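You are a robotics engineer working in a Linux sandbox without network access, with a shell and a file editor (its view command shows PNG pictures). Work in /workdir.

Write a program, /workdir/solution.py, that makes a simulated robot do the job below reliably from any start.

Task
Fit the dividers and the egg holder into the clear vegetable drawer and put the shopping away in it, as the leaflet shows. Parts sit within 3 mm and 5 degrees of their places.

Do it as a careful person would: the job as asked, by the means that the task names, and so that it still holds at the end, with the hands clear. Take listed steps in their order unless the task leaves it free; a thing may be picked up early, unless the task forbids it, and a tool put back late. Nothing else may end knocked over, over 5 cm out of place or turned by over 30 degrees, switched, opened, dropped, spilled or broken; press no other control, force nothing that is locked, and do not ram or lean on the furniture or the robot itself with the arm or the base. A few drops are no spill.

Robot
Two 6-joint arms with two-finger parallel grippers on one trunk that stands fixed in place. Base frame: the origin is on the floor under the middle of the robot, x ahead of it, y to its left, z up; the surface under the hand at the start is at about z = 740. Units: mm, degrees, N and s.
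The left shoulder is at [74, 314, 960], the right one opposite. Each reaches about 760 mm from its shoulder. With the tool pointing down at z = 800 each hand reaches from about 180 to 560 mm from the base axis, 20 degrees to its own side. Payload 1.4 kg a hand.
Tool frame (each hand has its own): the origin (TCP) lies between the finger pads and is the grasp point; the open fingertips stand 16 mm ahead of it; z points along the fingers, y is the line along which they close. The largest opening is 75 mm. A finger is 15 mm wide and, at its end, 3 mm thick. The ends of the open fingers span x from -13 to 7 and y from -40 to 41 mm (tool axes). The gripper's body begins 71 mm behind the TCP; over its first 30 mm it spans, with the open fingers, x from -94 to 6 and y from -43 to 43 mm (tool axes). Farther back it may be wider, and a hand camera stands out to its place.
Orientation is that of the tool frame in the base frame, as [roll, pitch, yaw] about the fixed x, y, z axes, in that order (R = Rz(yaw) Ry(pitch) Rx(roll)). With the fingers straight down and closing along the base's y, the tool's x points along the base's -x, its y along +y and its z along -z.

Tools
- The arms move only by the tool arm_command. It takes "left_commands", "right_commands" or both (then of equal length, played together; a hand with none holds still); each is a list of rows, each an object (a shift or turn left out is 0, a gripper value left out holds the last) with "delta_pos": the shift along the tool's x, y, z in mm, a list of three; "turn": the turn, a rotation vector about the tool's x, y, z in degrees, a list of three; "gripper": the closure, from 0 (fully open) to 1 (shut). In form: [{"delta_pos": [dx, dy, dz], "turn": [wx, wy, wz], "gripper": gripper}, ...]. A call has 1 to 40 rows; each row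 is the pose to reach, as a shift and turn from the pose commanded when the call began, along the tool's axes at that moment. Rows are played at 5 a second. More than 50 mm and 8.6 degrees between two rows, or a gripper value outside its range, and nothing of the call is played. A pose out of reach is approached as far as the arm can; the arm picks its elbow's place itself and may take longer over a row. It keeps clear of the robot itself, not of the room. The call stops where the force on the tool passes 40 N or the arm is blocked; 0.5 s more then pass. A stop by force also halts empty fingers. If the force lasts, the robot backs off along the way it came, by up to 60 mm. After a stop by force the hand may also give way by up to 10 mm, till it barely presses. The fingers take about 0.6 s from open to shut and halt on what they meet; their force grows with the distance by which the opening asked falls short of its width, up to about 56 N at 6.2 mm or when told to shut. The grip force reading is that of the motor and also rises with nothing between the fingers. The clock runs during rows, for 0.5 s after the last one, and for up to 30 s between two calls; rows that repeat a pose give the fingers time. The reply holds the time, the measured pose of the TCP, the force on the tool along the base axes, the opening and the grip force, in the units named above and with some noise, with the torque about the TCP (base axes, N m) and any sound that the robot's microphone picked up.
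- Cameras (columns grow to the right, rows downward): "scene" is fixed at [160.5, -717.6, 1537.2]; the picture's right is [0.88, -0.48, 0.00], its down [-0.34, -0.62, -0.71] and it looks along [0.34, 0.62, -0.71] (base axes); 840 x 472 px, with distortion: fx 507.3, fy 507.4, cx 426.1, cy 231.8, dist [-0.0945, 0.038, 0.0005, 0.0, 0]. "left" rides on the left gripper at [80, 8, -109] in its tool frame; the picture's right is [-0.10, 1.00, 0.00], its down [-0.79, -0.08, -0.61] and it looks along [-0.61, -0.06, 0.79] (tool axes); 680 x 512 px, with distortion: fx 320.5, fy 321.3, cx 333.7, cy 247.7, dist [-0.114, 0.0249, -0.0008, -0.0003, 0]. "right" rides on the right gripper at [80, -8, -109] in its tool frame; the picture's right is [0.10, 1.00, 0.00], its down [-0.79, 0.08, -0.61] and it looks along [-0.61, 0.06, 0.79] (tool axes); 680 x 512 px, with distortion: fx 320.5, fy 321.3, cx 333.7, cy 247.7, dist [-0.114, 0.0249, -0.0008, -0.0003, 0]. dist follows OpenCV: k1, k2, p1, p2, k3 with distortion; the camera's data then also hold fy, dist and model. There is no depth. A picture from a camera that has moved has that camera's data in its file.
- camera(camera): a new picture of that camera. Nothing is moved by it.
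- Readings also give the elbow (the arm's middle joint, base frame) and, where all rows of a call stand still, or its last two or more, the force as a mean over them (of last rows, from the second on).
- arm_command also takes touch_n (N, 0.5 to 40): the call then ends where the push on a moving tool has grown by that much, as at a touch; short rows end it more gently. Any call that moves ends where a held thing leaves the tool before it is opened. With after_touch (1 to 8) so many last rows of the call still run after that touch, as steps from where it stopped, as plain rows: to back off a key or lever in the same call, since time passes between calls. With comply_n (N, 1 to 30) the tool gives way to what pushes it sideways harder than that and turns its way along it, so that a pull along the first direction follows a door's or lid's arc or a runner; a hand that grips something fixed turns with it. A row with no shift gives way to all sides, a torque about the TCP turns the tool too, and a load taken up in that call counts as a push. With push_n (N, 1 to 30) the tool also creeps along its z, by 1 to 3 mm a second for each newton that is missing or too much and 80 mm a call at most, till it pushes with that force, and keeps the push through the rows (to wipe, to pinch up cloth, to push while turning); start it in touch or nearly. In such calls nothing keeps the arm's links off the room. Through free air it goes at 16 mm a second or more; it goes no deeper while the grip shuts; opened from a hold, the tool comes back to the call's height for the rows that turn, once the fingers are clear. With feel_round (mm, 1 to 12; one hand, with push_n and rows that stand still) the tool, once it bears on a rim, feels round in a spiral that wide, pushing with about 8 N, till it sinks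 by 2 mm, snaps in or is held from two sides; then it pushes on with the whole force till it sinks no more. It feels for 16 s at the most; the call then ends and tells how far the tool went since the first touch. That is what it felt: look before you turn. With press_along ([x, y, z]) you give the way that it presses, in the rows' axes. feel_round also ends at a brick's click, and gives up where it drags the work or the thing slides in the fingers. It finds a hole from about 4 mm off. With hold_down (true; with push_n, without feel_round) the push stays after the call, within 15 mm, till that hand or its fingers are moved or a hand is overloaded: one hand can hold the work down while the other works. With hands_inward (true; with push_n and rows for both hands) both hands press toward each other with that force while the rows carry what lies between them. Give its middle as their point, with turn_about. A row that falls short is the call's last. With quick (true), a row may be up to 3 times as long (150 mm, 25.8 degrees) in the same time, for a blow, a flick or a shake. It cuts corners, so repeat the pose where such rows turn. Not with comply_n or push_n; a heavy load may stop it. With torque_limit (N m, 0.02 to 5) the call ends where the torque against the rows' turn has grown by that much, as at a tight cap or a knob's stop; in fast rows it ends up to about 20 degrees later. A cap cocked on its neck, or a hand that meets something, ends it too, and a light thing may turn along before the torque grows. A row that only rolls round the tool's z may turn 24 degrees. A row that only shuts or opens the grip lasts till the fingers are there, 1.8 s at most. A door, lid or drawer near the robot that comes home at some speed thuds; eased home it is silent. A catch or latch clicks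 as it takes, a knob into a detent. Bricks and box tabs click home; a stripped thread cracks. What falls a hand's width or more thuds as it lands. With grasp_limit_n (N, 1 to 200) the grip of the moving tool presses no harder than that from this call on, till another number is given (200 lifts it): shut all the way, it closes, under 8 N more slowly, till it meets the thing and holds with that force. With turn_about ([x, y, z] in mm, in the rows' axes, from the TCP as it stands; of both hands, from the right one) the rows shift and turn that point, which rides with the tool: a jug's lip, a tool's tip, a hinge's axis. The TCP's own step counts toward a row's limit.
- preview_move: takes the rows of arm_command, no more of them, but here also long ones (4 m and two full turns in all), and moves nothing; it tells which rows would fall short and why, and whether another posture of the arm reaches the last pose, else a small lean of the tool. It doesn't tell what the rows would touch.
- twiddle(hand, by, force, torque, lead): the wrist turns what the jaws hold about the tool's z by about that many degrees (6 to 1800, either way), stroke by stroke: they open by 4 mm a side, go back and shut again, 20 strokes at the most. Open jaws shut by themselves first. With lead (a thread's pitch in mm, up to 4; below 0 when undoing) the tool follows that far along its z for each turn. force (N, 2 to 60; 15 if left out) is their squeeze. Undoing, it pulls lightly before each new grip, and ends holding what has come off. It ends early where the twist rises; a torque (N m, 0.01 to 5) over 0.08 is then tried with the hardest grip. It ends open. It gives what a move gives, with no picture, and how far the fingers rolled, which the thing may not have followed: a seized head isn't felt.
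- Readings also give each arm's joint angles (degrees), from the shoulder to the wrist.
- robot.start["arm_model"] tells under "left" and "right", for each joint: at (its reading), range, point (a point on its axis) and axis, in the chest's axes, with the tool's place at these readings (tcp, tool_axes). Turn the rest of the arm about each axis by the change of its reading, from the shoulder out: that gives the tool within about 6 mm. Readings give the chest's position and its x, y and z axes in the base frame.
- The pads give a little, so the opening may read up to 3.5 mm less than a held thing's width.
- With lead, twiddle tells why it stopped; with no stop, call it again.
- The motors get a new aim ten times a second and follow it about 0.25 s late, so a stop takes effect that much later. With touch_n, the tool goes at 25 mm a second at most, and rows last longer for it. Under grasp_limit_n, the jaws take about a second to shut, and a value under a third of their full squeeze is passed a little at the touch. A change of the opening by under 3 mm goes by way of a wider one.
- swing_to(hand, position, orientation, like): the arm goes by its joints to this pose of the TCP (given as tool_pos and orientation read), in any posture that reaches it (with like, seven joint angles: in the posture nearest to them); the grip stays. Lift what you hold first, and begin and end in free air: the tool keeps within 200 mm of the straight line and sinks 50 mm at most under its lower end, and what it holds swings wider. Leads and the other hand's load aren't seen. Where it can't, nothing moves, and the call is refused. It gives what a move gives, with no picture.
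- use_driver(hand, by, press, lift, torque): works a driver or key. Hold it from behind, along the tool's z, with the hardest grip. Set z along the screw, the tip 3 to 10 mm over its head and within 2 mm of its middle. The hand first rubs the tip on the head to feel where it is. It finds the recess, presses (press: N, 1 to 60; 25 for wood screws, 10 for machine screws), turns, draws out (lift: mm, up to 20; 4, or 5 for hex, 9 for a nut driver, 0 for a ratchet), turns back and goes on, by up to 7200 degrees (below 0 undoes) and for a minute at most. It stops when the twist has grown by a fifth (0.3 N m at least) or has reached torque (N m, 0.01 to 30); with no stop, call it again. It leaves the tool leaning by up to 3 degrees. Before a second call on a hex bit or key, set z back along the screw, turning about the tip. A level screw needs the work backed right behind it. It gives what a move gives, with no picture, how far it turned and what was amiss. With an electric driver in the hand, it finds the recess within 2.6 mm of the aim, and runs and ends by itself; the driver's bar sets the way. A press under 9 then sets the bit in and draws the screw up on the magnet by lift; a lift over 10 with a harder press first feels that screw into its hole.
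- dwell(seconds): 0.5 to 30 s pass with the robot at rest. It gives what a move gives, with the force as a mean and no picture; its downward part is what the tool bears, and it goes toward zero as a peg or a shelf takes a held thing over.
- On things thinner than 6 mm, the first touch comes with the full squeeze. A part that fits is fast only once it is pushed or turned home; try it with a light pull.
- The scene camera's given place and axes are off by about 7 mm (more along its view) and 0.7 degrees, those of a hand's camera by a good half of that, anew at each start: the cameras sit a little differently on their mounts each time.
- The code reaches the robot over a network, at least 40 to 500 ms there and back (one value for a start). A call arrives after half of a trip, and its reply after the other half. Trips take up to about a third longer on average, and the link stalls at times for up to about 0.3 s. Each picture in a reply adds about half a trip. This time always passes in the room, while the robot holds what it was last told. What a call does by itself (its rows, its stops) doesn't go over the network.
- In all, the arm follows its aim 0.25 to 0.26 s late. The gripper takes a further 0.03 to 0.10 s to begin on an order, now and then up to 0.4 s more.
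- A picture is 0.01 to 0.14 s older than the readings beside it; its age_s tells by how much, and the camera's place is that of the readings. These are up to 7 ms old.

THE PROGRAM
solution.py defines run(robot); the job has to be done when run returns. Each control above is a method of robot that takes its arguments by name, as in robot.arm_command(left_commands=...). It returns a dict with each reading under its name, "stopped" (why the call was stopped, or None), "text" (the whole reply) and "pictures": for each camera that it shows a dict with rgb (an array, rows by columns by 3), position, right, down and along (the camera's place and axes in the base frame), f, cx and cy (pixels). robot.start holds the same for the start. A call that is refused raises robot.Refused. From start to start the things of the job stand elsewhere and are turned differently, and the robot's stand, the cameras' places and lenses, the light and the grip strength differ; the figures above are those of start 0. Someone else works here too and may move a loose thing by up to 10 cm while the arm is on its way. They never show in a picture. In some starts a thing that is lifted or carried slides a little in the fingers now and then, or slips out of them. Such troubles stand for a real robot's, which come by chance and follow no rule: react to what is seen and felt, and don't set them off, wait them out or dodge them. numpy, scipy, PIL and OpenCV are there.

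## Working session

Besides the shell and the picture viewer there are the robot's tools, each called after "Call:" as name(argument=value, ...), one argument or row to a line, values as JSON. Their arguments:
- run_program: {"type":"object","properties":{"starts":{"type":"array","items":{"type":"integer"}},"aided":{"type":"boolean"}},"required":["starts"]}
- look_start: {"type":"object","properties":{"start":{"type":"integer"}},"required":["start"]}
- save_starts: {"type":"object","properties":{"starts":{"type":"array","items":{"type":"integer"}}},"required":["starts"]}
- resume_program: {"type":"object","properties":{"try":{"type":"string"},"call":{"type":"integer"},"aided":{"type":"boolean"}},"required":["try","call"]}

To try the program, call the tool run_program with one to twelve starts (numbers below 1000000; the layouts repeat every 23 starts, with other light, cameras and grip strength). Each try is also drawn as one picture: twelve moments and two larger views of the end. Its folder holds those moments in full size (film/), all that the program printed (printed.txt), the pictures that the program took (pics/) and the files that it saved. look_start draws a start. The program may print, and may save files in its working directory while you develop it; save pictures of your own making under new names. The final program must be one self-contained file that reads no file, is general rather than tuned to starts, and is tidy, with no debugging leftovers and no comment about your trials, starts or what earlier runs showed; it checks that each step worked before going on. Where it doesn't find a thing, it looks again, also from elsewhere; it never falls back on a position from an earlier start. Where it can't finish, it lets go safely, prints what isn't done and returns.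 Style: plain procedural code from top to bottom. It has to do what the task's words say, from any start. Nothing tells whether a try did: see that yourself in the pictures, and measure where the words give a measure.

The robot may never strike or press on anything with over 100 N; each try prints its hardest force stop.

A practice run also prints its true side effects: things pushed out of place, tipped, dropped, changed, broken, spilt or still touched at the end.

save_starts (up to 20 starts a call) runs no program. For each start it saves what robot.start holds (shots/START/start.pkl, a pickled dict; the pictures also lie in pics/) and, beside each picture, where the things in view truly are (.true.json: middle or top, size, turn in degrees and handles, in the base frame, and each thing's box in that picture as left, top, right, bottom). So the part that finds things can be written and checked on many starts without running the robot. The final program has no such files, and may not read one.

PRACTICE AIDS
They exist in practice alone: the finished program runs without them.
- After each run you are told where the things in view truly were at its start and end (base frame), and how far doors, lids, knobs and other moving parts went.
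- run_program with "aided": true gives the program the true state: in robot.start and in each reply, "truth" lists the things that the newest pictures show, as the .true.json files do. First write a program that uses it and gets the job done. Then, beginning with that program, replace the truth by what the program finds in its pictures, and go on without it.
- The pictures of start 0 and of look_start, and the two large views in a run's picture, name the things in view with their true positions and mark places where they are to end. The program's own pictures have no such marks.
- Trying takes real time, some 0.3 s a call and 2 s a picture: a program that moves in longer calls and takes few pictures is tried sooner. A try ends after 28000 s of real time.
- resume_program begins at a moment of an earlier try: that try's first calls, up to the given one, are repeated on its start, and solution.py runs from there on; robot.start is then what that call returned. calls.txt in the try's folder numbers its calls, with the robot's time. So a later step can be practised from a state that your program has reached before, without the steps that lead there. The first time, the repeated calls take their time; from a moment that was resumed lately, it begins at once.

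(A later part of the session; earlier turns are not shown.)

```bash
cd /workdir && wc -l dev/src/*.py
```

```text
   171 dev/src/10_geometry.py
   302 dev/src/20_shapes.py
   186 dev/src/30_filter.py
   427 dev/src/40_vision.py
   316 dev/src/50_plan.py
   132 dev/src/55_places.py
   142 dev/src/60_motion.py
   160 dev/src/70_survey.py
   419 dev/src/80_job.py
  2255 total
```

```bash
cd /workdir && cat dev/src/80_job.py
```

```text
# ---------------------------------------------------------------- handling one thing

# How far a thing may be from where it is thought to be in the fingers, along the tool's axes.
GRIPPED_SD = np.array([1, 0.3, 1, 0.7, 1.5, 0.5])
CARRIED_SD = np.array([1, 0.1, 1.5, 0.2, 2.5, 0.2])


def is_part(name):
    return sort_of(name) not in SHOPPING


def lose(name):
    """Marks a thing as one to be sought. The holder with eggs in it can only have shifted."""
    if name == 'egg holder' and any(thing['parent'] == name for thing in THINGS.values()):
        loosen(name, [2, 2, 0, 0, 0, 1.5])
    else:
        THINGS[name]['lost'] = True


def hover_over(robot, hand, tool, way, least):
    """Travels to a place over a pose, as high as a hand should pass over things if the arm reaches."""
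    heights = span(least, max(least, 85), 10)
    room = joint_room(joints_for(hand, moved(tool, heights[:, None] * way)))
    travel(robot, hand, joints_for(hand, raised(hand, tool, heights[room > 4].max(initial=least) * way)))


def rise(robot, hand, height):
    """Raises the hand along its fingers, or with what it holds straight up, as far as it reaches."""
    tool = where(hand)
    for up in span(max(height, 0), 0, 10)[:-1]:
        above = raised(hand, tool, up * (Z if ARMS[hand]['holds'] else finger_way(tool)))
        if joint_room(joints_for(hand, above)) > -1:
            glide(robot, hand, above)
            return


def draw_out(robot, hand):
    """Raises the hand out from among the things."""
    rise(robot, hand, TABLE_Z + 95 - robot_balls(hand)[:, 2].min())


def grip(robot, name, plan):
    """Looks at a thing from close by and shuts the fingers on it."""
    hand, thing = plan['hand'], THINGS[name]
    arm, planned, known = ARMS[hand], where(name) @ plan['grasp'], shaped_things()
    way = finger_way(planned)
    park(robot, OTHER[hand])
    hover_over(robot, hand, planned, way, level_above(name, where(name)) - where(name)[2, 3])
    set_fingers(robot, hand, plan.get('opening') or best_opening(name, planned, plan['width'], 6))
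    look(robot, hand)
    if missing(known):
        raise Setback('not where it was: %s' % ', '.join(missing(known)))
    glide(robot, hand, raised(hand, planned, 50 * way))
    loosen(name, [1.5, 1.5, 0, 0, 0, 0.5 * bool(thing['kind']['period'])])
    if not look(robot, hand).get(name, True) and thing['moves'] < 5:
        lose(name)
        raise Setback('the %s is not where it was' % name)
    tool = where(name) @ plan['grasp']
    if missing(known) or norm(tool[:3, 3] - planned[:3, 3]) > 7 or joint_room(joints_for(hand, tool)) < -1.5:
        raise Setback('the %s has to be taken in another way' % name)
    settle(robot, hand, raised(hand, tool, 22 * way), 2.2)
    glide(robot, hand, tool, 6)
    DEBUG('   at grasp, miss', to_six(inverse(tool) @ where(hand)), 'opening', arm['opening'])
    if miss(hand, tool) > 6:
        lose(name)
        raise Setback('the fingers met something on their way to the %s' % name)
    set_fingers(robot, hand, 0, GRIPS[sort_of(name)]['force'])
    DEBUG('   gripped', arm['opening'], 'miss', to_six(inverse(tool) @ where(hand)))
    if not plan['width'] * 0.75 - 4 < arm['opening'] < plan['width'] / np.cos(np.radians(plan.get('askew', 0))) + 4:
        lose(name)
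        raise Setback('the fingers did not close on the %s' % name)
    arm.update(holds=name, gripped=arm['opening'])
    thing['last stood'] = where(name)
    in_plane = from_six(to_six(inverse(tool) @ where(hand)) * (1, 0, 1, 0, 1, 0))
    set_thing(name, hand, inverse(plan['grasp'] @ in_plane), np.zeros(6))
    loosen(name, GRIPPED_SD, where(hand))


def still_holds(hand):
    arm = ARMS[hand]
    return arm['holds'] is not None and arm['opening'] > 0.7 * arm['gripped'] - 1


def check_hold(robot, hand, cameras, sd):
    """Feels that the thing is still in the fingers and looks where it sits there now.
    Tells whether the last of the cameras saw it."""
    name = ARMS[hand]['holds']
    if not still_holds(hand):
        raise Setback('the %s has left the fingers' % name)
    loosen(name, sd, where(hand))
    return [look(robot, camera).get(name, False) for camera in cameras][-1]


def tool_to_put(hand, pose):
    """The pose of the hand that puts what it holds at this pose."""
    return pose @ relative(hand, ARMS[hand]['holds'])


def watch(robot, hand, pose, busy_tool, turn):
    """Brings the free hand to where it sees a divider go in; returns the camera to watch with."""
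    busy = OTHER[hand]
    others = robot_balls(busy, np.array([ARMS[busy]['joints'], joints_for(busy, busy_tool)])).reshape(-1, 4)
    q = viewpoint(hand, pose[:3, 3] + 80 * Z, 330, others, turn, pose[:3, 1])
    if q is None:
        return 'scene'
    travel(robot, hand, q)
    return hand


def bring_over(robot, hand, goals, turn):
    """Carries the held thing over the goal that suits its present seat in the fingers best. Returns the
    poses of its release and of its rest, in the frame of the goals' parent, and the camera that sees it."""
    name, parent = ARMS[hand]['holds'], goals['parent']
    for _ in range(3):
        grasp, turns = relative(hand, name), turns_of(name)
        best, cost = plan_release(name, hand, turns @ grasp, np.array([ARMS[hand]['gripped'] + 2]), np.zeros(1), goals, 60)
        if best is None:
            raise Setback('there is no room to put the %s down' % name)
        release, rest = (goals[key][best[0]] @ turns[best[1], 0] for key in ('releases', 'rests'))
        pose = where(parent) @ release
        tool = tool_to_put(hand, pose)
        hover_over(robot, hand, tool, Z, level_above(name, pose) - pose[2, 3])
        cameras = [hand, watch(robot, OTHER[hand], pose, tool, turn)] if name in RACK_PLACES else [hand]
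        seen = check_hold(robot, hand, cameras, CARRIED_SD)
        DEBUG('   slid', to_six(inverse(relative(hand, name)) @ grasp), 'doubt', doubt(name, parent or 'drawer'), 'cost %.1f' % cost, cameras, seen)
        if not seen:
            loosen(name, *stray_of(name))
        elif norm(to_six(inverse(grasp) @ relative(hand, name))) < 6:
            break
    return release, rest, cameras[-1]


def off_by(name, pose):
    """How far the two ends of a thing's underside are from where they should be, along its axes."""
    ends = THINGS[name]['kind']['solids'][0, 3] * np.array([X, -X])
    return carry(inverse(pose) @ where(name), ends) - ends


def lower(robot, hand, parent, release, camera, stages):
    """Lowers the held thing by way of some heights, and makes good at each what the pictures show."""
    name = ARMS[hand]['holds']
    for up in stages:
        for _ in range(4):
            settle(robot, hand, tool_to_put(hand, moved(where(parent) @ release, up * Z)), 3, 8)
            loosen('drawer', [0.3, 0.3, 0, 0, 0, 0.08])
            seen = check_hold(robot, hand, [camera], CARRIED_SD / 3)
            off = off_by(name, moved(where(parent) @ release, up * Z))
            DEBUG('   stage', up, 'off', off.ravel(), 'doubt', doubt(name, parent or 'drawer'), seen)
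            if missing(['drawer']) or (is_part(name) and up > 50 and not seen):
                raise Setback('the %s is not seen over its place' % name)
            if abs(off[:, :2]).max() < (2.5 if sort_of(name) in BAYS else 1.4) and abs(off[:, 2]).max() < 3:
                break
            if off[:, 2].max() > 5:
                raise Setback('the %s does not go down' % name)
    tool = tool_to_put(hand, where(parent) @ release)
    glide(robot, hand, tool, 6)
    DEBUG('   at release, miss', to_six(inverse(tool) @ where(hand)))
    if miss(hand, tool) > 7:
        raise Setback('the %s does not go down' % name)


def let_go(robot, hand, parent, rest):
    """Opens the fingers as far as there is room and draws the hand out."""
    arm = ARMS[hand]
    name, tool = arm['holds'], where(hand)
    off = to_six(inverse(where(parent) @ rest) @ where(name))
    set_fingers(robot, hand, best_opening(name, tool, arm['gripped'] + 2, 4))
    arm.update(holds=None, load=0.0)
    drop, in_hole = max(off[2], 0), sort_of(name) == 'egg' and rest[2, 3] % TABLE_Z > FLOOR + 4
    if name in RACK_PLACES:
        set_thing(name, parent, rest @ shift(np.clip(off[0], -2, 2)), [0.7, 0.4, 0.5, 0.5, 30 / THINGS[name]['kind']['size'], 0.2])
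    elif in_hole:
        set_thing(name, parent, rest, [0.5, 0.5, 1, 0, 0, 0])
        loosen(name, [0, 0, 0, 5, 5, 0], where(name) @ shift(0, 0, 16))
    else:
        rolls = 3 + drop / 2 if sort_of(name) in ('egg', 'mandarin', 'radish') else 0.7
        spread = [1.5 + drop / 6, 1.5 + drop / 6, 0.7, rolls, 0.5 if THINGS[name]['kind']['period'] else rolls, 0.7 + drop / 10]
        set_thing(name, parent, rest @ shift(*off[:2].clip(-3, 3)), spread)
    if parent == 'egg holder':
        loosen(parent, [1.5, 1.5, 0, 0, 0, 0.8])
    THINGS[name]['last stood'] = where(name)
    rise(robot, hand, max(level_above(name, where(name)) + 12 - tool[2, 3], 45))


def inspect(robot, name, hand=None):
    """Looks at a thing from where its outline is in good sight; if it isn't seen, it counts as lost."""
    point = carry(where(name), THINGS[name]['kind']['solids'][:1, :3] * 1.8)[0]
    for turn in (0, 45, -45):
        view = peek(robot, point, 230 + THINGS[name]['kind']['size'] / 2, turn, hand)
        fits = track(view) if view else {}
        DEBUG_FITS(view or dict(camera='?'), fits, [name])
        if name in fits and fits[name]['good']:
            return
    lose(name)


def put_down(robot, hand, goals):
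    """Puts the held thing down at one of the goals, with a few tries, and looks how it ends."""
    name = ARMS[hand]['holds']
    for turn in (0, 45, -45):
        try:
            release, rest, camera = bring_over(robot, hand, goals, turn)
            lower(robot, hand, goals['parent'], release, camera, [88, 72, 45] if name in RACK_PLACES else [22])
            break
        except Setback as setback:
            if turn < 0 or not still_holds(hand):
                raise
            print('again: %s' % setback)
            DEBUG('AGAIN', setback)
            draw_out(robot, hand)
    let_go(robot, hand, goals['parent'], rest)
    if goals['parent'] is None and name not in RACK_PLACES:
        lose(name)
    elif not look(robot, camera).get(name):
        inspect(robot, name, hand)
    DEBUG('   ends', to_six(inverse(where(goals['parent']) @ rest) @ where(name)), 'in drawer', relative(name, 'drawer')[:3, 3], in_place(name))


def slide_nearer(robot, hand):
    """Slides what the hand pinches over the table toward its shoulder."""
    name = ARMS[hand]['holds']
    glide(robot, hand, plan_slide(name, hand), 6)
    DEBUG('   slid to', where(name)[:3, 3], 'opening', ARMS[hand]['opening'])
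    if not still_holds(hand):
        raise Setback('the %s has left the fingers' % name)
    let_go(robot, hand, None, on_table(*where(name)[:2, 3], heading(where(name))))
    lose(name)


def slide_home(robot, hand):
    """Slides what the hand pinches the last few millimetres to its place."""
    name = ARMS[hand]['holds']
    parent, seats = seats_of(name)
    rest = seats[0] @ spin(Z, 180.0 * round(heading(relative(name, parent)) / 180))
    lower(robot, hand, parent, rest, hand, [0])
    let_go(robot, hand, parent, rest)
    look(robot, hand)
    DEBUG('   ends', relative(name, 'drawer')[:3, 3], in_place(name))


def move(robot, name, goals, plan):
    """Grips a thing and carries it to one of the goals; without goals, only slides it."""
    hand, nearly_home = plan['hand'], in_place(name, NEARLY)
    THINGS[name]['moves'] += 1
    DEBUG_PLAN(name, goals, plan)
    grip(robot, name, plan)
    if goals:
        ARMS[hand]['load'] = GRIPS[sort_of(name)]['mass']
        rise(robot, hand, level_above(name, where(name)) - where(name)[2, 3])
        put_down(robot, hand, goals)
    elif nearly_home:
        slide_home(robot, hand)
    else:
        slide_nearer(robot, hand)


def free_hands(robot):
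    """After a setback: puts away what is still carried, and gets the fingers clear."""
    for hand, arm in ARMS.items():
        name = arm['holds']
        if still_holds(hand) and arm['load']:
            draw_out(robot, hand)
            put_down(robot, hand, one_goal(THINGS[name]['last stood']) if name in RACK_PLACES else stopovers(name))
        elif name:
            arm.update(holds=None, load=0.0)
            hang_on(name, None)
            lose(name)
        if robot_balls(hand)[:, 2].min() < TABLE_Z + 90 and arm['opening'] < FULL_OPEN - 5:
            set_fingers(robot, hand, arm['opening'] + 5)
        draw_out(robot, hand)


# ---------------------------------------------------------------- the job

# How much farther than it should a part may be from its place, and still be in the right compartment.
NEARLY = 10
STEPS = [['long divider'], ['short divider'], ['cross divider 1', 'cross divider 2'], ['egg holder'], *map(all_named, SHOPPING)]


def distance_of(name):
    return min(norm((where(name)[:3, 3] - shoulder)[:2]) for shoulder in SHOULDER.values())


def choose_direct(names):
    """A move that puts one of these things in its place, the farthest one if it can be done well."""
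    for name in sorted(names, key=distance_of, reverse=True):
        goals = goals_of(name)
        limit = 40 if name in RACK_PLACES else least_cost(name, goals) + 5 + 4 * THINGS[name]['moves']
        if plan := plan_move(name, goals, limit):
            return name, goals, plan
    return None


def choose_neighbour(name):
    """Where there is no room for a thing, a move that puts right the neighbour which is in its way."""
    goals = goals_of(name)
    if sort_of(name) not in BAYS or least_cost(name, goals) < 25:
        return None
    spot = goals['rests'][:, :3, 3].mean(0)
    neighbours = sorted(filter(in_place, all_named(sort_of(name))), key=lambda other: norm(relative(other, 'drawer')[:3, 3] - spot))
    return choose_direct([other for other in neighbours[:1] if THINGS[other]['moves'] < 3])


def choose_nearer(names):
    """A move that brings one of these things to where it can be gripped better."""
    names = sorted((name for name in names if name not in RACK_PLACES), key=distance_of)
    for name in names:
        goals = stopovers(name)
        if plan := plan_move(name, goals, 14 + 3 * THINGS[name]['moves'] + 25 * is_toppled(name)):
            return name, goals, plan
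    pinches = [(name, plan_pinch(name, hand)) for name in names for hand in ARMS]
    name, plan = min(pinches, key=lambda pinch: pinch[1]['cost'], default=(None, None))
    if plan is None or plan['cost'] > 40:
        return None
    on_the_table = where(name)[2, 3] < TABLE_Z + 2 and THINGS[name]['parent'] is None
    return name, None if on_the_table and sort_of(name) in ('mandarin', 'rice cake', 'radish') else stopovers(name), plan


def choose_move(names):
    """The next move toward having these things in their places, or None."""
    if names == ['egg holder'] and in_place(names[0], NEARLY):
        plan = plan_move(names[0], one_goal(where(names[0])), 40)
        return plan and (names[0], None, plan)
    return choose_neighbour(names[0]) or choose_direct(names) or choose_nearer(names)


def behind_drawer(name):
    """Whether the dividers, once they are in, will be in the way of the hand that takes this thing."""
    x, y = relative(name, 'drawer')[:2, 3] if name in shaped_things() else (0, 0)
    return x > INNER_X and abs(y) < INNER_Y + 15


def work_on(robot, names, is_due, choose):
    """Moves things of one sort for as long as any is due."""
    for name in set(names) & set(THINGS):
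        THINGS[name]['moves'] = 0
    for _ in range(4 + 5 * len(names)):
        try:
            free_hands(robot)
            seek_lost(robot)
            able = [name for name in names if name in shaped_things() and is_due(name) and THINGS[name]['moves'] < 8]
            if not able:
                return
            if choice := choose(able):
                move(robot, *choice)
            else:
                for name in able:
                    THINGS[name]['moves'] += 3
                    inspect(robot, name)
                raise Setback('no way to take it was found')
        except (Setback, robot.Refused) as setback:
            print('setback with the %s: %s' % (sort_of(names[0]), setback))
            DEBUG('SETBACK', setback)


def review(robot):
    """Looks into the drawer from both sides, and closer at whatever is not seen there."""
    seen = set()
    loosen('egg holder', [1.5, 1.5, 0, 0, 0, 1])
    for hand, side in SIDE.items():
        for turn in (-30, 30):
            view = peek(robot, carry(where('drawer'), np.array([[0, 80 * side, 40]]))[0], 300, turn, hand)
            fits = track(view) if view else {}
            DEBUG_FITS(view or dict(camera='?'), fits, [])
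            seen.update(name for name in fits if fits[name]['good'])
    for name in sum(STEPS, []):
        if name not in seen and in_place(name):
            DEBUG('  not seen in review', name)
            inspect(robot, name)


def not_done(slack=0.0):
    return [name for name in sum(STEPS, []) if not in_place(name, slack)]


def do_job(robot):
    survey(robot)
    for sort in SHOPPING:
        work_on(robot, all_named(sort), behind_drawer, choose_nearer)
    for _ in range(3):
        for names in STEPS:
            work_on(robot, names, lambda name: not in_place(name), choose_move)
            if is_part(names[0]) and set(names) & set(not_done(NEARLY)):
                break
        review(robot)
        if not not_done():
            return


def set_down(robot, hand):
    """The last resort: lowers what the hand holds till it touches something, and opens."""
    try:
        glide(robot, hand, moved(where(hand), (TABLE_Z - robot_balls(hand)[:, 2].min()) * Z), 5, touch_n=10)
    except Setback:
        pass
    set_fingers(robot, hand, min(ARMS[hand]['opening'] + 12, FULL_OPEN))
    name, ARMS[hand]['holds'] = ARMS[hand]['holds'], None
    hang_on(name, None)


def retire(robot, hand):
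    """Leaves a hand empty and clear of everything."""
    if ARMS[hand]['holds']:
        set_down(robot, hand)
    draw_out(robot, hand)
    park(robot, hand)


def run(robot):
    start_filter(robot.start)
    for hand in ARMS:
        resync(robot, hand)
    for work in (do_job, free_hands, lambda robot: retire(robot, 'left'), lambda robot: retire(robot, 'right')):
        try:
            work(robot)
        except (Setback, robot.Refused) as setback:
            print('given up: %s' % setback)
    left = not_done(0.8)
    print('not done: %s' % ', '.join(left) if left else 'everything is in its place')
```

```bash
cd /workdir && cat dev/src/50_plan.py dev/src/55_places.py
```

```text
# ---------------------------------------------------------------- planning

def grip_style(spots, depths, leans, force, mass, zone=None):
    """spots: where the fingers may close on it (x, z), how wide it is there, and the cost of that.
    depths: how far ahead of the tool's origin they may touch it. leans: of the closing line.
    zone: how far from its middle, and between which heights, it may be pinched if it is hard to reach."""
    return dict(spots=np.array(spots, float), depths=depths, leans=leans, force=force, mass=mass, zone=zone)


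GRIPS = {
    'long divider': grip_style([(x, 60, 4, (x / 40) ** 2) for x in span(-120, 120, 10)], [0, 4], [0], 200, 0.1),
    'short divider': grip_style([(x, 59, 4, (x / 12) ** 2) for x in span(-24, 24, 8)], [0, 5, 10], [0], 200, 0.02),
    'cross divider': grip_style([(x, 58, 4, (x / 20) ** 2) for x in span(-45, 45, 15)], [0, 5], [0], 200, 0.04),
    'egg holder': grip_style([(x, 42, 3.4, (x / 8) ** 2) for x in (0, -7, 7)] + [(x, 45, 3.4, 6) for x in (-16, -13, 13, 16)],
                             [0, 4, 8, 12], [0], 200, 0.03, (14, 38, 46)),
    'egg': grip_style([(0, 25, 43, 0), (-3, 30, 43, 4), (-7, 35, 43, 14)], [2, 6, 9], span(-18, 18, 6), 10, 0.06, (0, 22, 31)),
    'mandarin': grip_style([(0, 21, 52, 0), (0, 26, 52, 0.5), (0, 29, 52, 3)], [2, 8], span(-14, 14, 7), 6, 0.08, (0, 17, 19)),
    'rice cake': grip_style([(x, 21, 50, (x / 12) ** 2) for x in (0, -12, 12)], [2, 6, 10], [0], 6, 0.22, (48, 15, 24)),
    'radish': grip_style([(x, 25, 52, ((x - 3) / 12) ** 2) for x in (3, -9, 15)], [2, 6, 10], [0, -12, 12], 20, 0.3, (60, 22, 28)),
    'bottle': grip_style([(0, 42, 38.4, 0), (0, 47, 38.4, 1)], [2, 6, 10], [0], 15, 0.08, (0, 25, 47)),
}


def turns_of(name):
    """The turns about its z that leave a thing looking the same, as a column of poses."""
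    return spin(Z, np.arange(0, 360, THINGS[name]['kind']['period'] or 10.0))[:, None]


def is_toppled(name):
    return sort_of(name) in TOPPLES and slant(where(name)) > 35


def grasps_of(name):
    """Ways to hold a thing: tool poses in its frame, by turn and style, with each style's width and cost."""
    grip, period = GRIPS[sort_of(name)], THINGS[name]['kind']['period']
    tilts = span(-120, 140, 5) if is_toppled(name) else span(-45, 70, 5)
    spot, depth, lean, tilt, turn = grid(range(len(grip['spots'])), grip['depths'], grip['leans'], tilts, [0, 180] if period == 360 else [0])
    x, z, width, cost = grip['spots'][spot.astype(int)].T
    styles = shift(x, 0, z) @ spin(Z, turn) @ spin(X, lean) @ spin(-Y, tilt) @ DOWN @ shift(2, 0, -depth)
    cost = cost + (depth / 7) ** 2 + (lean / 14) ** 2 + ((tilt - 10) / 40) ** 2
    aloft = shift(0, 0, 2 * TABLE_Z)
    solids = THINGS[name]['kind']['solids']
    itself = aloft @ shift(*solids[:, :3].T), solids
    for across in np.unique(width):
        shut, ajar = (clearance(aloft @ styles[width == across], hand_balls(across + gap), itself) for gap in (2, 14))
        cost[width == across] += np.where(shut > 0.5, tight(ajar), np.inf)
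    able = np.isfinite(cost)
    return turns_of(name) @ styles[able], width[able], cost[able]


def obstacles(*leave_out):
    return room_solids([name for name in shaped_things() if name not in leave_out and THINGS[name]['parent'] not in ARMS])


def clearance(poses, balls, solids, enough=12.0):
    """For each pose of a set of balls: how far they stay from the table and the solids."""
    if len(poses) > 1 and len(poses) * balls.shape[-2] > 60000:
        halves = zip(np.array_split(poses, 2), np.array_split(balls, 2) if balls.ndim == 3 else [balls] * 2)
        return np.concatenate([clearance(*half, solids, enough) for half in halves])
    points = carry(poses, balls[..., :3])
    radii = np.broadcast_to(balls[..., 3], points.shape[:2])
    least = np.minimum((points[..., 2] - radii).min(1) - TABLE_Z, enough)
    owner, points, radii = np.indices(radii.shape)[0].ravel(), points.reshape(-1, 3), radii.ravel()
    order = np.argsort(points[:, 2] - radii)
    owner, points, radii = owner[order], points[order], radii[order]
    lowest, middle, half = points[:, 2] - radii, (points.max(0) + points.min(0)) / 2, np.ptp(points, axis=0) / 2
    for pose, row in zip(*solids):
        extent = abs(pose[:3, :3]) @ row[3:6] + enough
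        if (abs(pose[:3, 3] - middle) < half + extent + radii.max()).all():
            near = np.flatnonzero(abs(points[:np.searchsorted(lowest, pose[2, 3] + extent[2]), 0] - pose[0, 3])
                                  < extent[0] + radii.max())
            near = near[abs(points[near, 1] - pose[1, 3]) < extent[1] + radii[near]]
            np.minimum.at(least, owner[near], solid_distance(row, (points[near] - pose[:3, 3]) @ pose[:3, :3]) - radii[near])
    return least


def thing_balls(name, spacing=6):
    edges = THINGS[name]['kind']['edges']
    cells = np.unique(edges[:, :3] // spacing, axis=0, return_index=True)[1]
    return np.c_[edges[cells, :3], np.zeros(len(cells))]


def tight(room):
    """The cost of having only so many millimetres, or degrees of a joint, to spare."""
    return np.where(room > 0.3, 14 * np.exp(-np.maximum(room, 0) / 1.6), np.inf)


def cramped(room):
    """The same, but it keeps on growing where there is no room."""
    return 14 * np.exp(-np.maximum(room, 0) / 1.6) - 9 * np.minimum(room, 0)


def near_edge(points):
    """Which points lie outside that part of the table on which things were seen to stand."""
    return FILTER['table'].find_simplex(points[..., :2]) < 0


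def finger_way(tool):
    """The way up that slides the open fingers along what is between them."""
    closing = tool[..., :3, 1]
    return unit(Z - closing[..., 2:] * closing)


def level_above(name, pose):
    """The height at which a thing's underside is clear of all that is near this pose."""
    poses, rows = obstacles(name, 'leaflet')
    near = solid_distance(rows, carry(inverse(poses), pose[None, :3, 3])[:, 0]) < THINGS[name]['kind']['size'] + 70
    return max((poses[near, 2, 3] + rows[near, 5]).max(initial=0) + 8, pose[2, 3] + 45)


def hand_cost(hand, tools, openings, solids, lift, limit):
    """What it costs to have the hand at each pose and to lift it from there; infinite from the limit on."""
    cost = np.full(len(tools), np.inf)
    able = np.flatnonzero(joint_room(backward(hand, tools)) > -8)
    room = [joint_room(joints_for(hand, moved(tools[able], up * Z))) for up in (0, lift[able, None])]
    cost[able] = tight(np.minimum(*room) / 1.5)
    for opening in np.unique(openings):
        balls = hand_balls(opening)
        for some in (balls[::7], balls):
            able = np.flatnonzero((cost < limit) & (openings == opening))
            if len(able):
                extra = tight(clearance(tools[able], some, solids))
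                cost[able] += extra if some is balls else np.where(cost[able] + extra < limit[able], 0, np.inf)
    return np.where(cost < limit, cost, np.inf)


def plan_release(name, hand, held, widths, costs, goals, limit):
    """The cheapest goal, turn and style in which to let go of a thing, as their numbers, with the cost."""
    releases = where(goals['parent']) @ goals['releases']
    able = np.argsort(costs)[:min((costs < limit).sum(), 2000000 // len(held) // max(len(releases), 1))]
    before = goals['costs'][:, None, None] + np.zeros((len(held), 1)) + costs[able]
    order, around, best = np.argsort(before, None), obstacles(name), None
    level = level_above(name, where(goals['parent']) @ goals['rests'][0])
    for start in range(0, len(order), 4000):
        some = order[start:start + 4000]
        some = some[before.flat[some] < limit]
        if len(some) == 0:
            break
        goal, turn, style = np.unravel_index(some, before.shape)
        style = able[style]
        total = before.flat[some] + hand_cost(hand, releases[goal] @ held[turn, style], widths[style] + 4, around,
                                              level - releases[goal, 2, 3], limit - before.flat[some])
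        k = np.argmin(total)
        if total[k] < limit:
            limit, best = total[k], (goal[k], turn[k], style[k])
    return best, limit


def plan_move(name, goals, limit):
    """The cheapest way for either hand to take a thing to one of the goals, or None."""
    held, widths, costs = grasps_of(name)
    pose, plan = where(name), None
    tools = (pose @ held).reshape(-1, 4, 4)
    lift = np.full(len(tools), level_above(name, pose) - pose[2, 3])
    for hand in sorted(ARMS, key=lambda hand: norm(SHOULDER[hand] - pose[:3, 3])):
        picks = hand_cost(hand, tools, np.tile(widths + 8, len(held)), obstacles(name), lift,
                          np.tile(limit - costs, len(held))).reshape(held.shape[:2])
        best, limit = plan_release(name, hand, held, widths, picks.min(0) + costs, goals, limit)
        if best:
            style = best[2]
            plan = dict(hand=hand, grasp=held[np.argmin(picks[:, style]), style], width=widths[style], cost=limit)
            DEBUG(plan.update(best=best, held=held[best[1:]], parts=(costs[style], picks[:, style].min(), goals['costs'][best[0]])))
    return plan


def least_cost(name, goals):
    """What putting a thing at one of the goals would cost if it could be taken in any way."""
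    limit, grasps = 40, grasps_of(name)
    for hand in ARMS:
        limit = plan_release(name, hand, *grasps, goals, limit)[1]
    return limit


def plan_pinch(name, hand):
    """Searches, by ever finer random tries, for a way to pinch a thing that is hard to reach."""
    grip, pose, solids = GRIPS[sort_of(name)], where(name), obstacles()
    (aside, lowest, highest), width, leans = grip['zone'], grip['spots'][0, 2], 2.1 * max(grip['leans'])
    lengthy = bool(THINGS[name]['kind']['period'])
    opening = min(width + 10 + 15 * lengthy, FULL_OPEN)
    low, high = np.array([[-180, -leans, -10, -aside, lowest, -8, 0], [180, leans, 70, aside, highest, 9, 27]])
    tries = RANDOM.uniform(low, high, (6000, 7))
    for scatter in 0.07 * 0.7 ** np.arange(10):
        turn, lean, tilt, x, z, near, depth = tries.T
        grasps = shift(x, 0, z) @ spin(Z, turn) @ spin(X, lean) @ spin(-Y, tilt) @ DOWN @ shift(-near, 0, -depth)
        beyond = np.array([near - FINGER_NEAR, depth - FINGER[-1, 0]])
        off_pad = norm(np.maximum(beyond, 0).T) + np.minimum(beyond.max(0), 0)
        askew = lengthy * abs((turn + 90) % 180 - 90)
        unsafe = 4 * np.exp(off_pad / 4.5) + (askew / 15) ** 2 + (x / 22) ** 2
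        cost = unsafe + (lean / 16) ** 2 + cramped(joint_room(joints_for(hand, pose @ grasps)) / 1.2)
        some = np.argsort(cost)[:500]
        tools = pose @ grasps[some]
        room = np.min([clearance(moved(tools, up * finger_way(tools)), hand_balls(opening), solids) for up in (0, 15, 30)], 0)
        cost = cost[some] + cramped(room) + 20 * (room < 0.5)
        best = some[np.argsort(cost)[:30]]
        plan = dict(hand=hand, grasp=grasps[best[0]], width=width, opening=opening, cost=cost.min(), askew=askew[best[0]])
        DEBUG(plan.update(values=tries[best[0]], off_pad=off_pad[best[0]], parts=[unsafe[best[0]]]))
        drawn = tries[RANDOM.choice(best, 700)] + RANDOM.normal(size=(700, 7)) * (high - low) * scatter * (0.4, 1, 1, 1, 2, 2, 2)
        tries = np.vstack([tries[best], np.c_[drawn[:, 0], drawn.clip(low, high)[:, 1:]]])
    return plan


def plan_slide(name, hand):
    """Where the hand should slide the thing that it pinches, to have it nearer and turned lengthwise."""
    tool, held, period = where(hand), relative(name, hand), THINGS[name]['kind']['period']
    inward = np.degrees(np.arctan2(*(SHOULDER[hand] - tool[:3, 3])[1::-1]))
    aside, length, turn = grid(span(-75, 75, 15), span(20, 160, 20), span(-45, 45, 15) if period else [0])
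    offsets, cost = length[:, None] * spin(Z, inward + aside)[:, :3, 0], abs(turn) / 30
    for share in span(0.125, 1, 0.125):
        tools = moved(spin(Z, share * turn) @ moved(tool, -tool[:3, 3]), tool[:3, 3] + share * offsets + 4 * Z)
        room = np.minimum(clearance(tools, hand_balls(ARMS[hand]['opening'] + 8), obstacles(name)),
                          clearance(moved(tools @ held, 6 * Z), thing_balls(name), obstacles(name)))
        cost = cost + cramped(room - 2) + cramped(joint_room(joints_for(hand, tools)) + 4)
    ends = tools @ held
    radial = (ends[:, :3, 3] - SHOULDER[hand]) * (1, 1, 0)
    crosswise = bool(period) * abs((unit(radial) * ends[:, :3, 1]).sum(1))
    return tools[np.argmin(cost + norm(radial) / 10 + 8 * crosswise + 20 * near_edge(ends[:, :3, 3]))]


def raised(hand, tool, offset):
    """The tool's pose shifted; where the arm is too short for that, it is also tipped a little outward."""
    outward = unit((tool[:3, 3] - SHOULDER[hand]) * (1, 1, 0))
    tools = moved(spin(np.cross(outward, Z), span(0, 16, 1)) @ moved(tool, -tool[:3, 3]), tool[:3, 3] + offset)
    return tools[np.argmax(joint_room(joints_for(hand, tools)) > 0.8)]


def best_opening(name, tool, width, least):
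    """The opening that leaves the fingers as much room outside as inside."""
    gaps = span(least, min(FULL_OPEN - width, 24), 1.5)
    room = np.array([clearance(tool[None], hand_balls(width + gap)[:-len(BODY_BALLS)], obstacles(name))[0] for gap in gaps])
    return width + gaps[np.argmax(np.minimum(room + 1, gaps / 2) + gaps / 100)]


def robot_balls(hand, q=None):
    """A whole arm and its hand as balls in the base frame, for one posture or a stack."""
    q = ARMS[hand]['joints'] if q is None else q
    balls = hand_balls(ARMS[hand]['opening'])
    balls = np.vstack([balls[:-len(BODY_BALLS):8] + (0, 0, 0, 4), BODY_BALLS[:-12:2] + (0, 0, 0, 3), BODY_BALLS[-12:]])
    held = ARMS[hand]['holds']
    if held:
        carried = thing_balls(held)[::2]
        balls = np.vstack([balls, np.c_[carry(inverse(where(hand)) @ where(held), carried[:, :3]), carried[:, 3] + 2]])
    points = carry(true_tool(hand, q), balls[:, :3])
    return np.concatenate([np.concatenate([points, np.broadcast_to(balls[:, 3:], points.shape[:-1] + (1,))], -1),
                           arm_balls(hand, q)], -2)


def free_room(hand, q, others):
    """For a stack of postures: the room to the table, the things and other balls (the other arm)."""
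    balls = robot_balls(hand, q)
    room = clearance(np.tile(np.eye(4), (len(q), 1, 1)), balls, obstacles(), 40)
    for other in others[::2]:
        room = np.minimum(room, (norm(balls[..., :3] - other[:3]) - balls[..., 3]).min(1) - other[3] - 15)
    return room


def between(hand, start, end, step):
    """Joint angles after start up to end, with the tool moving at most step mm and step / 5 degrees."""
    tools = forward(hand, np.linspace(start, end, 11))
    six = to_six(inverse(tools[:-1]) @ tools[1:])
    longest = 10 * max(norm(six[:, :3]).max(), 5 * norm(six[:, 3:]).max())
    return np.linspace(start, end, int(longest / step) + 2)[1:]


def ways_up(hand, q):
    """The posture itself and postures above it, some drawn toward the shoulder."""
    tool = true_tool(hand, q)
    inward = unit((SHOULDER[hand] - tool[:3, 3]) * (1, 1, 0))
    up, back = grid([40, 90, 150, 220], [0, 40, 100, 180])
    raised = joints_for(hand, moved(tool, up[:, None] * Z + back[:, None] * inward))
    return np.vstack([q, raised[joint_room(raised) > 2]])


def route(hand, end):
    """Joint angles to pass on a short free way to a posture; None where there is none."""
    start, others = ARMS[hand]['joints'], robot_balls(OTHER[hand])
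    ends = true_tool(hand, np.array([start, end]))[:, :3, 3]
    at_ends = free_room(hand, np.array([start, end]), others)
    checked = {}

    def shortfall(a, b):
        if (key := (a.tobytes(), b.tobytes())) not in checked:
            q = between(hand, a, b, 15)
            wanted = (np.minimum(at_ends, 10) - 2 + 0.25 * norm(true_tool(hand, q)[:, None, :3, 3] - ends)).min(1)
            checked[key] = (np.minimum(wanted, 25) - free_room(hand, q, others)).max()
        return checked[key]

    paths = [np.array([start, a, b, end]) for a in ways_up(hand, start) for b in ways_up(hand, end)]
    paths.sort(key=lambda path: norm(np.diff(path, axis=0) * (1, 1, 1, 0.5, 0.3, 0.2)).sum())
    for slack in (0, 6):
        for path in paths:
            if all(shortfall(path[k], path[k + 1]) <= slack for k in (0, 2, 1)):
                return path[1:]
    return None


def viewpoint(hand, point, distance, others, turn=0.0, face=None):
    """A posture from which the hand's camera sees a point from about that far, or None.
    turn: how far to the side of the line from the shoulder it should look.
    face: the normal of a plate that it should not see edge on."""
    radial = np.degrees(np.arctan2(*(point - SHOULDER[hand])[1::-1]))
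    far, steep, aside = grid(distance * np.array([0.85, 1, 1.2, 1.45, 1.8]), span(6, 62, 8), span(-75, 75, 15))
    camera = (inverse(where(hand)) @ where(hand + ' camera'))[:3, 3]
    eyes = point - far[:, None] * pointing(radial + aside, steep)[:, :3, 2]
    q = joints_for(hand, moved(pointing(radial + aside, steep - 17) @ shift(*-camera), eyes))
    cost = 8 * abs(np.log(far / distance)) + ((steep - 28) / 20) ** 2 + ((aside - turn) / 40) ** 2 + tight(joint_room(q) / 3 - 1)
    if face is not None:
        cost += 20 * np.maximum(0.55 - abs(unit(eyes - point) @ face), 0)
    best = np.argsort(cost)[:250]
    best = best[np.isfinite(cost[best])]
    if len(best) == 0:
        return None
    sight = unit(eyes[best] - point)
    blocked = clearance(np.eye(4)[None].repeat(len(best), 0), np.concatenate(
        [point + sight[:, None] * span(45, 150, 3)[:, None], np.zeros((len(best), 36, 1))], -1), obstacles()) < 0
    cost = cost[best] + 3 * blocked + tight(free_room(hand, q[best], others) / 3 - 6)
    return q[best[np.argmin(cost)]] if np.isfinite(cost.min()) else None
# ---------------------------------------------------------------- where the leaflet puts things
# In the drawer's frame. The long divider runs across it; two cross dividers part the front into
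# three compartments and the short one parts the back into two.

FLOOR, INNER_X, INNER_Y = 3.0, 117.0, 187.0
FRONT, BACK = (LONG_SLOT - 2 - INNER_X) / 2, (LONG_SLOT + 2 + INNER_X) / 2
OUTER_BAY = (CROSS_SLOT + 2 + INNER_Y) / 2
EGG_SEAT = 11.0
# Each compartment's middle, half its size, the turn of what lies in it, and their spots from the middle.
BAYS = {
    'mandarin': ((FRONT, 0), (78, 60), 0, list(zip(*grid([38, -38], [29, -29])))),
    'rice cake': ((FRONT, -OUTER_BAY), (78, 61), 0, [(0, -29), (0, 29)]),
    'radish': ((BACK, (INNER_Y + SHORT_SLOT + 2) / 2), (36, 118), -90, [(0, 0)]),
    'bottle': ((BACK, (SHORT_SLOT - 2 - INNER_Y) / 2), (36, 67), 0, [(0, -31), (0, 31)]),
}
# How each may be let go of where the fingers have no room: shifts along x and y, heights and rolls.
LEEWAY = {
    'mandarin': (span(-16, 16, 4), [0, -3, 3], [0, 5, 10], [0]),
    'rice cake': ([0], span(-12, 12, 3), span(0, 40, 5), span(-24, 24, 8)),
    'radish': ([0, -3, 3], [0, -10, 10], span(0, 55, 5), span(-36, 36, 12)),
    'bottle': ([0, -5, 5], [0, -4, 4], [0], [0]),
}


def seats_of(name):
    """The poses in which things of this sort are to end, and the thing whose frame they are in."""
    sort = sort_of(name)
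    if sort == 'long divider':
        return 'drawer', (shift(LONG_SLOT, 0, FLOOR) @ spin(Z, 90.0))[None]
    if sort in ('short divider', 'cross divider'):
        side, slots = (1, [SHORT_SLOT]) if sort == 'short divider' else (-1, [CROSS_SLOT, -CROSS_SLOT])
        seats = []
        for slot in slots:
            at_wall = np.array([side * INNER_X, slot])
            at_long = carry(relative('long divider', 'drawer'), np.array([[slot, -2 * side, 0]]))[0, :2]
            turn = np.degrees(np.arctan2(*(side * (at_wall - at_long))[::-1]))
            seats.append(shift(*(at_wall + at_long) / 2, FLOOR) @ spin(Z, turn))
        return 'drawer', np.array(seats)
    if sort == 'egg holder':
        return 'drawer', shift(FRONT, OUTER_BAY, FLOOR)[None]
    if sort == 'egg':
        return 'egg holder', shift(*np.array(HOLDER_HOLES).T, EGG_SEAT)
    middle, _, turn, spots = BAYS[sort]
    return 'drawer', shift(*(middle + np.array(spots)).T, FLOOR) @ spin(Z, turn)


def seat_under(name):
    """The number of the seat that a thing takes up, however badly it sits there; None if it is in none."""
    parent, seats = seats_of(name)
    off = ((seats @ middle_of(name))[:, :3, 3] - (relative(name, parent) @ middle_of(name))[:3, 3]) * (1, 1, 0.5)
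    return np.argmin(norm(off)) if norm(off).min() < 25 else None


def in_place(name, slack=0.0):
    """Whether a thing is known to sit where the leaflet shows it; slack is what a part may be off beyond the usual."""
    if name not in shaped_things() or THINGS[name]['parent'] in ARMS:
        return False
    sort, period = sort_of(name), THINGS[name]['kind']['period']
    parent, seats = seats_of(name)
    pose = relative(name, parent)
    off = inverse(seats[np.argmin(norm(seats[:, :3, 3] - pose[:3, 3]))]) @ pose
    turned = abs((heading(off) + period / 2) % period - period / 2) if period else 0
    if sort == 'egg':
        return norm(off[:3, 3] + 20 * off[:3, 2] - 20 * Z) < 7 and slant(off) < 22
    if sort in BAYS:
        middle, half = BAYS[sort][:2]
        body = (pose @ middle_of(name))[:3, 3]
        low = body[2] < FLOOR + middle_of(name)[2, 3] + 9
        return (abs(body[:2] - middle) < half).all() and low and turned < 20 and (sort != 'bottle' or slant(off) < 12)
    top = carry(off, THINGS[name]['kind']['solids'][0, 3] * np.array([X, -X]))[:, 2].max()
    aside = 2.0 if sort == 'egg holder' else 2.8
    return norm(off[:2, 3]) < aside + slack and top < 3 + slack / 2 and max(turned, slant(off)) < 4 + slack / 2


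def goals_of(name):
    """Where a thing may be let go of, where it then comes to rest, and what each choice costs."""
    sort = sort_of(name)
    parent, seats = seats_of(name)
    free = np.ones(len(seats), bool)
    for other in shaped_things():
        if other != name and sort_of(other) == sort and (in_place(other) or seat_under(other) is not None):
            free[np.argmin(np.where(free, norm(seats[:, :3, 3] - relative(other, parent)[:3, 3]), np.inf))] = False
    if sort == 'egg' and (free & (seats[:, 0, 3] == 0)).any():
        free &= seats[:, 0, 3] == 0
    seats = seats[free][:1] if sort == 'rice cake' else seats[free]
    if sort == 'egg':
        seat, up = grid(range(len(seats)), [4, 7])
        rests = seats[seat.astype(int)]
        return dict(parent=parent, rests=rests, releases=moved(rests, up[:, None] * Z), costs=(up - 4) / 1.5)
    if sort not in LEEWAY:
        return dict(parent=parent, rests=seats, releases=seats, costs=np.zeros(len(seats)))
    seat, x, y, up, roll = grid(range(len(seats)), *LEEWAY[sort])
    rests, balls, axis = shift(x, y, 0) @ seats[seat.astype(int)], thing_balls(name), THINGS[name]['kind']['solids'][0, 2]
    releases = rests @ shift(0, 0, axis) @ spin(X, roll) @ shift(0, 0, -axis)
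    lowest = carry(releases, balls[:, :3])[..., 2].min(1)
    releases = moved(releases, (lowest[np.argmin(abs(roll))] - lowest + up + 1.2)[:, None] * Z)
    room = [clearance(where(parent) @ moved(poses, 8 * Z), balls, obstacles(name)) for poses in (releases, rests)]
    costs = tight(np.minimum(room[0] + 1, room[1] + 4)) + (x * x + y * y) / 50 + up / 5 + (roll / 18) ** 2
    return dict(parent=parent, rests=rests, releases=releases, costs=costs)


def one_goal(pose):
    return dict(parent=None, rests=pose[None], releases=pose[None], costs=np.zeros(1))


def carton_holes():
    return shift(*np.array(CARTON_HOLES).T, EGG_SEAT)


def stopovers(name):
    """Goals on the table, or in the carton, from which the thing can be taken anew with a better grip."""
    parent, seats = seats_of(name)
    target, (poses, rows) = (where(parent) @ seats)[:, :3, 3].mean(0), obstacles(name)
    rests = on_table(*grid(span(240, 720, 20), span(-660, 560, 20), span(-90, 90, 45) if THINGS[name]['kind']['period'] else [0]))
    balls = thing_balls(name, 22)
    rests = rests[~near_edge(carry(rests, balls[:, :3])).any(1)]
    costs = tight(clearance(moved(rests, 100 * Z), balls, (moved(poses, 100 * Z), rows), 45) / 4 - 4)
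    if sort_of(name) == 'egg' and 'carton' in shaped_things():
        holes = where('carton') @ carton_holes()
        rests = np.vstack([rests, holes])
        costs = np.r_[costs + 4, tight(clearance(holes, thing_balls(name), obstacles(name, 'carton'), 40) / 4 + 2)]
    if not is_toppled(name):
        costs[norm(rests[:, :3, 3] - where(name)[:3, 3]) < 30] = np.inf
    costs = np.array([costs + ((norm((rests[:, :3, 3] - shoulder)[:, :2]) - 400) / 90) ** 2
                      + (max(norm((target - shoulder)[:2]) - 480, 0) / 60) ** 2 for shoulder in SHOULDER.values()])
    best = np.unique(np.argsort(costs)[:, :25])
    rests, costs = rests[best], costs[:, best].min(0) - costs.min()
    if is_toppled(name):
        flat = np.flatnonzero(rests[:, 2, 3] == TABLE_Z)[::4]
        lying = rests[flat, None] @ toppled(name, 90.0, np.arange(0, 360, 45.0))
        rests, costs = np.vstack([rests, *lying]), np.r_[costs, np.repeat(costs[flat] + 12, 8)]
    return dict(parent=None, rests=rests, releases=moved(rests, 1.2 * Z), costs=costs)
```

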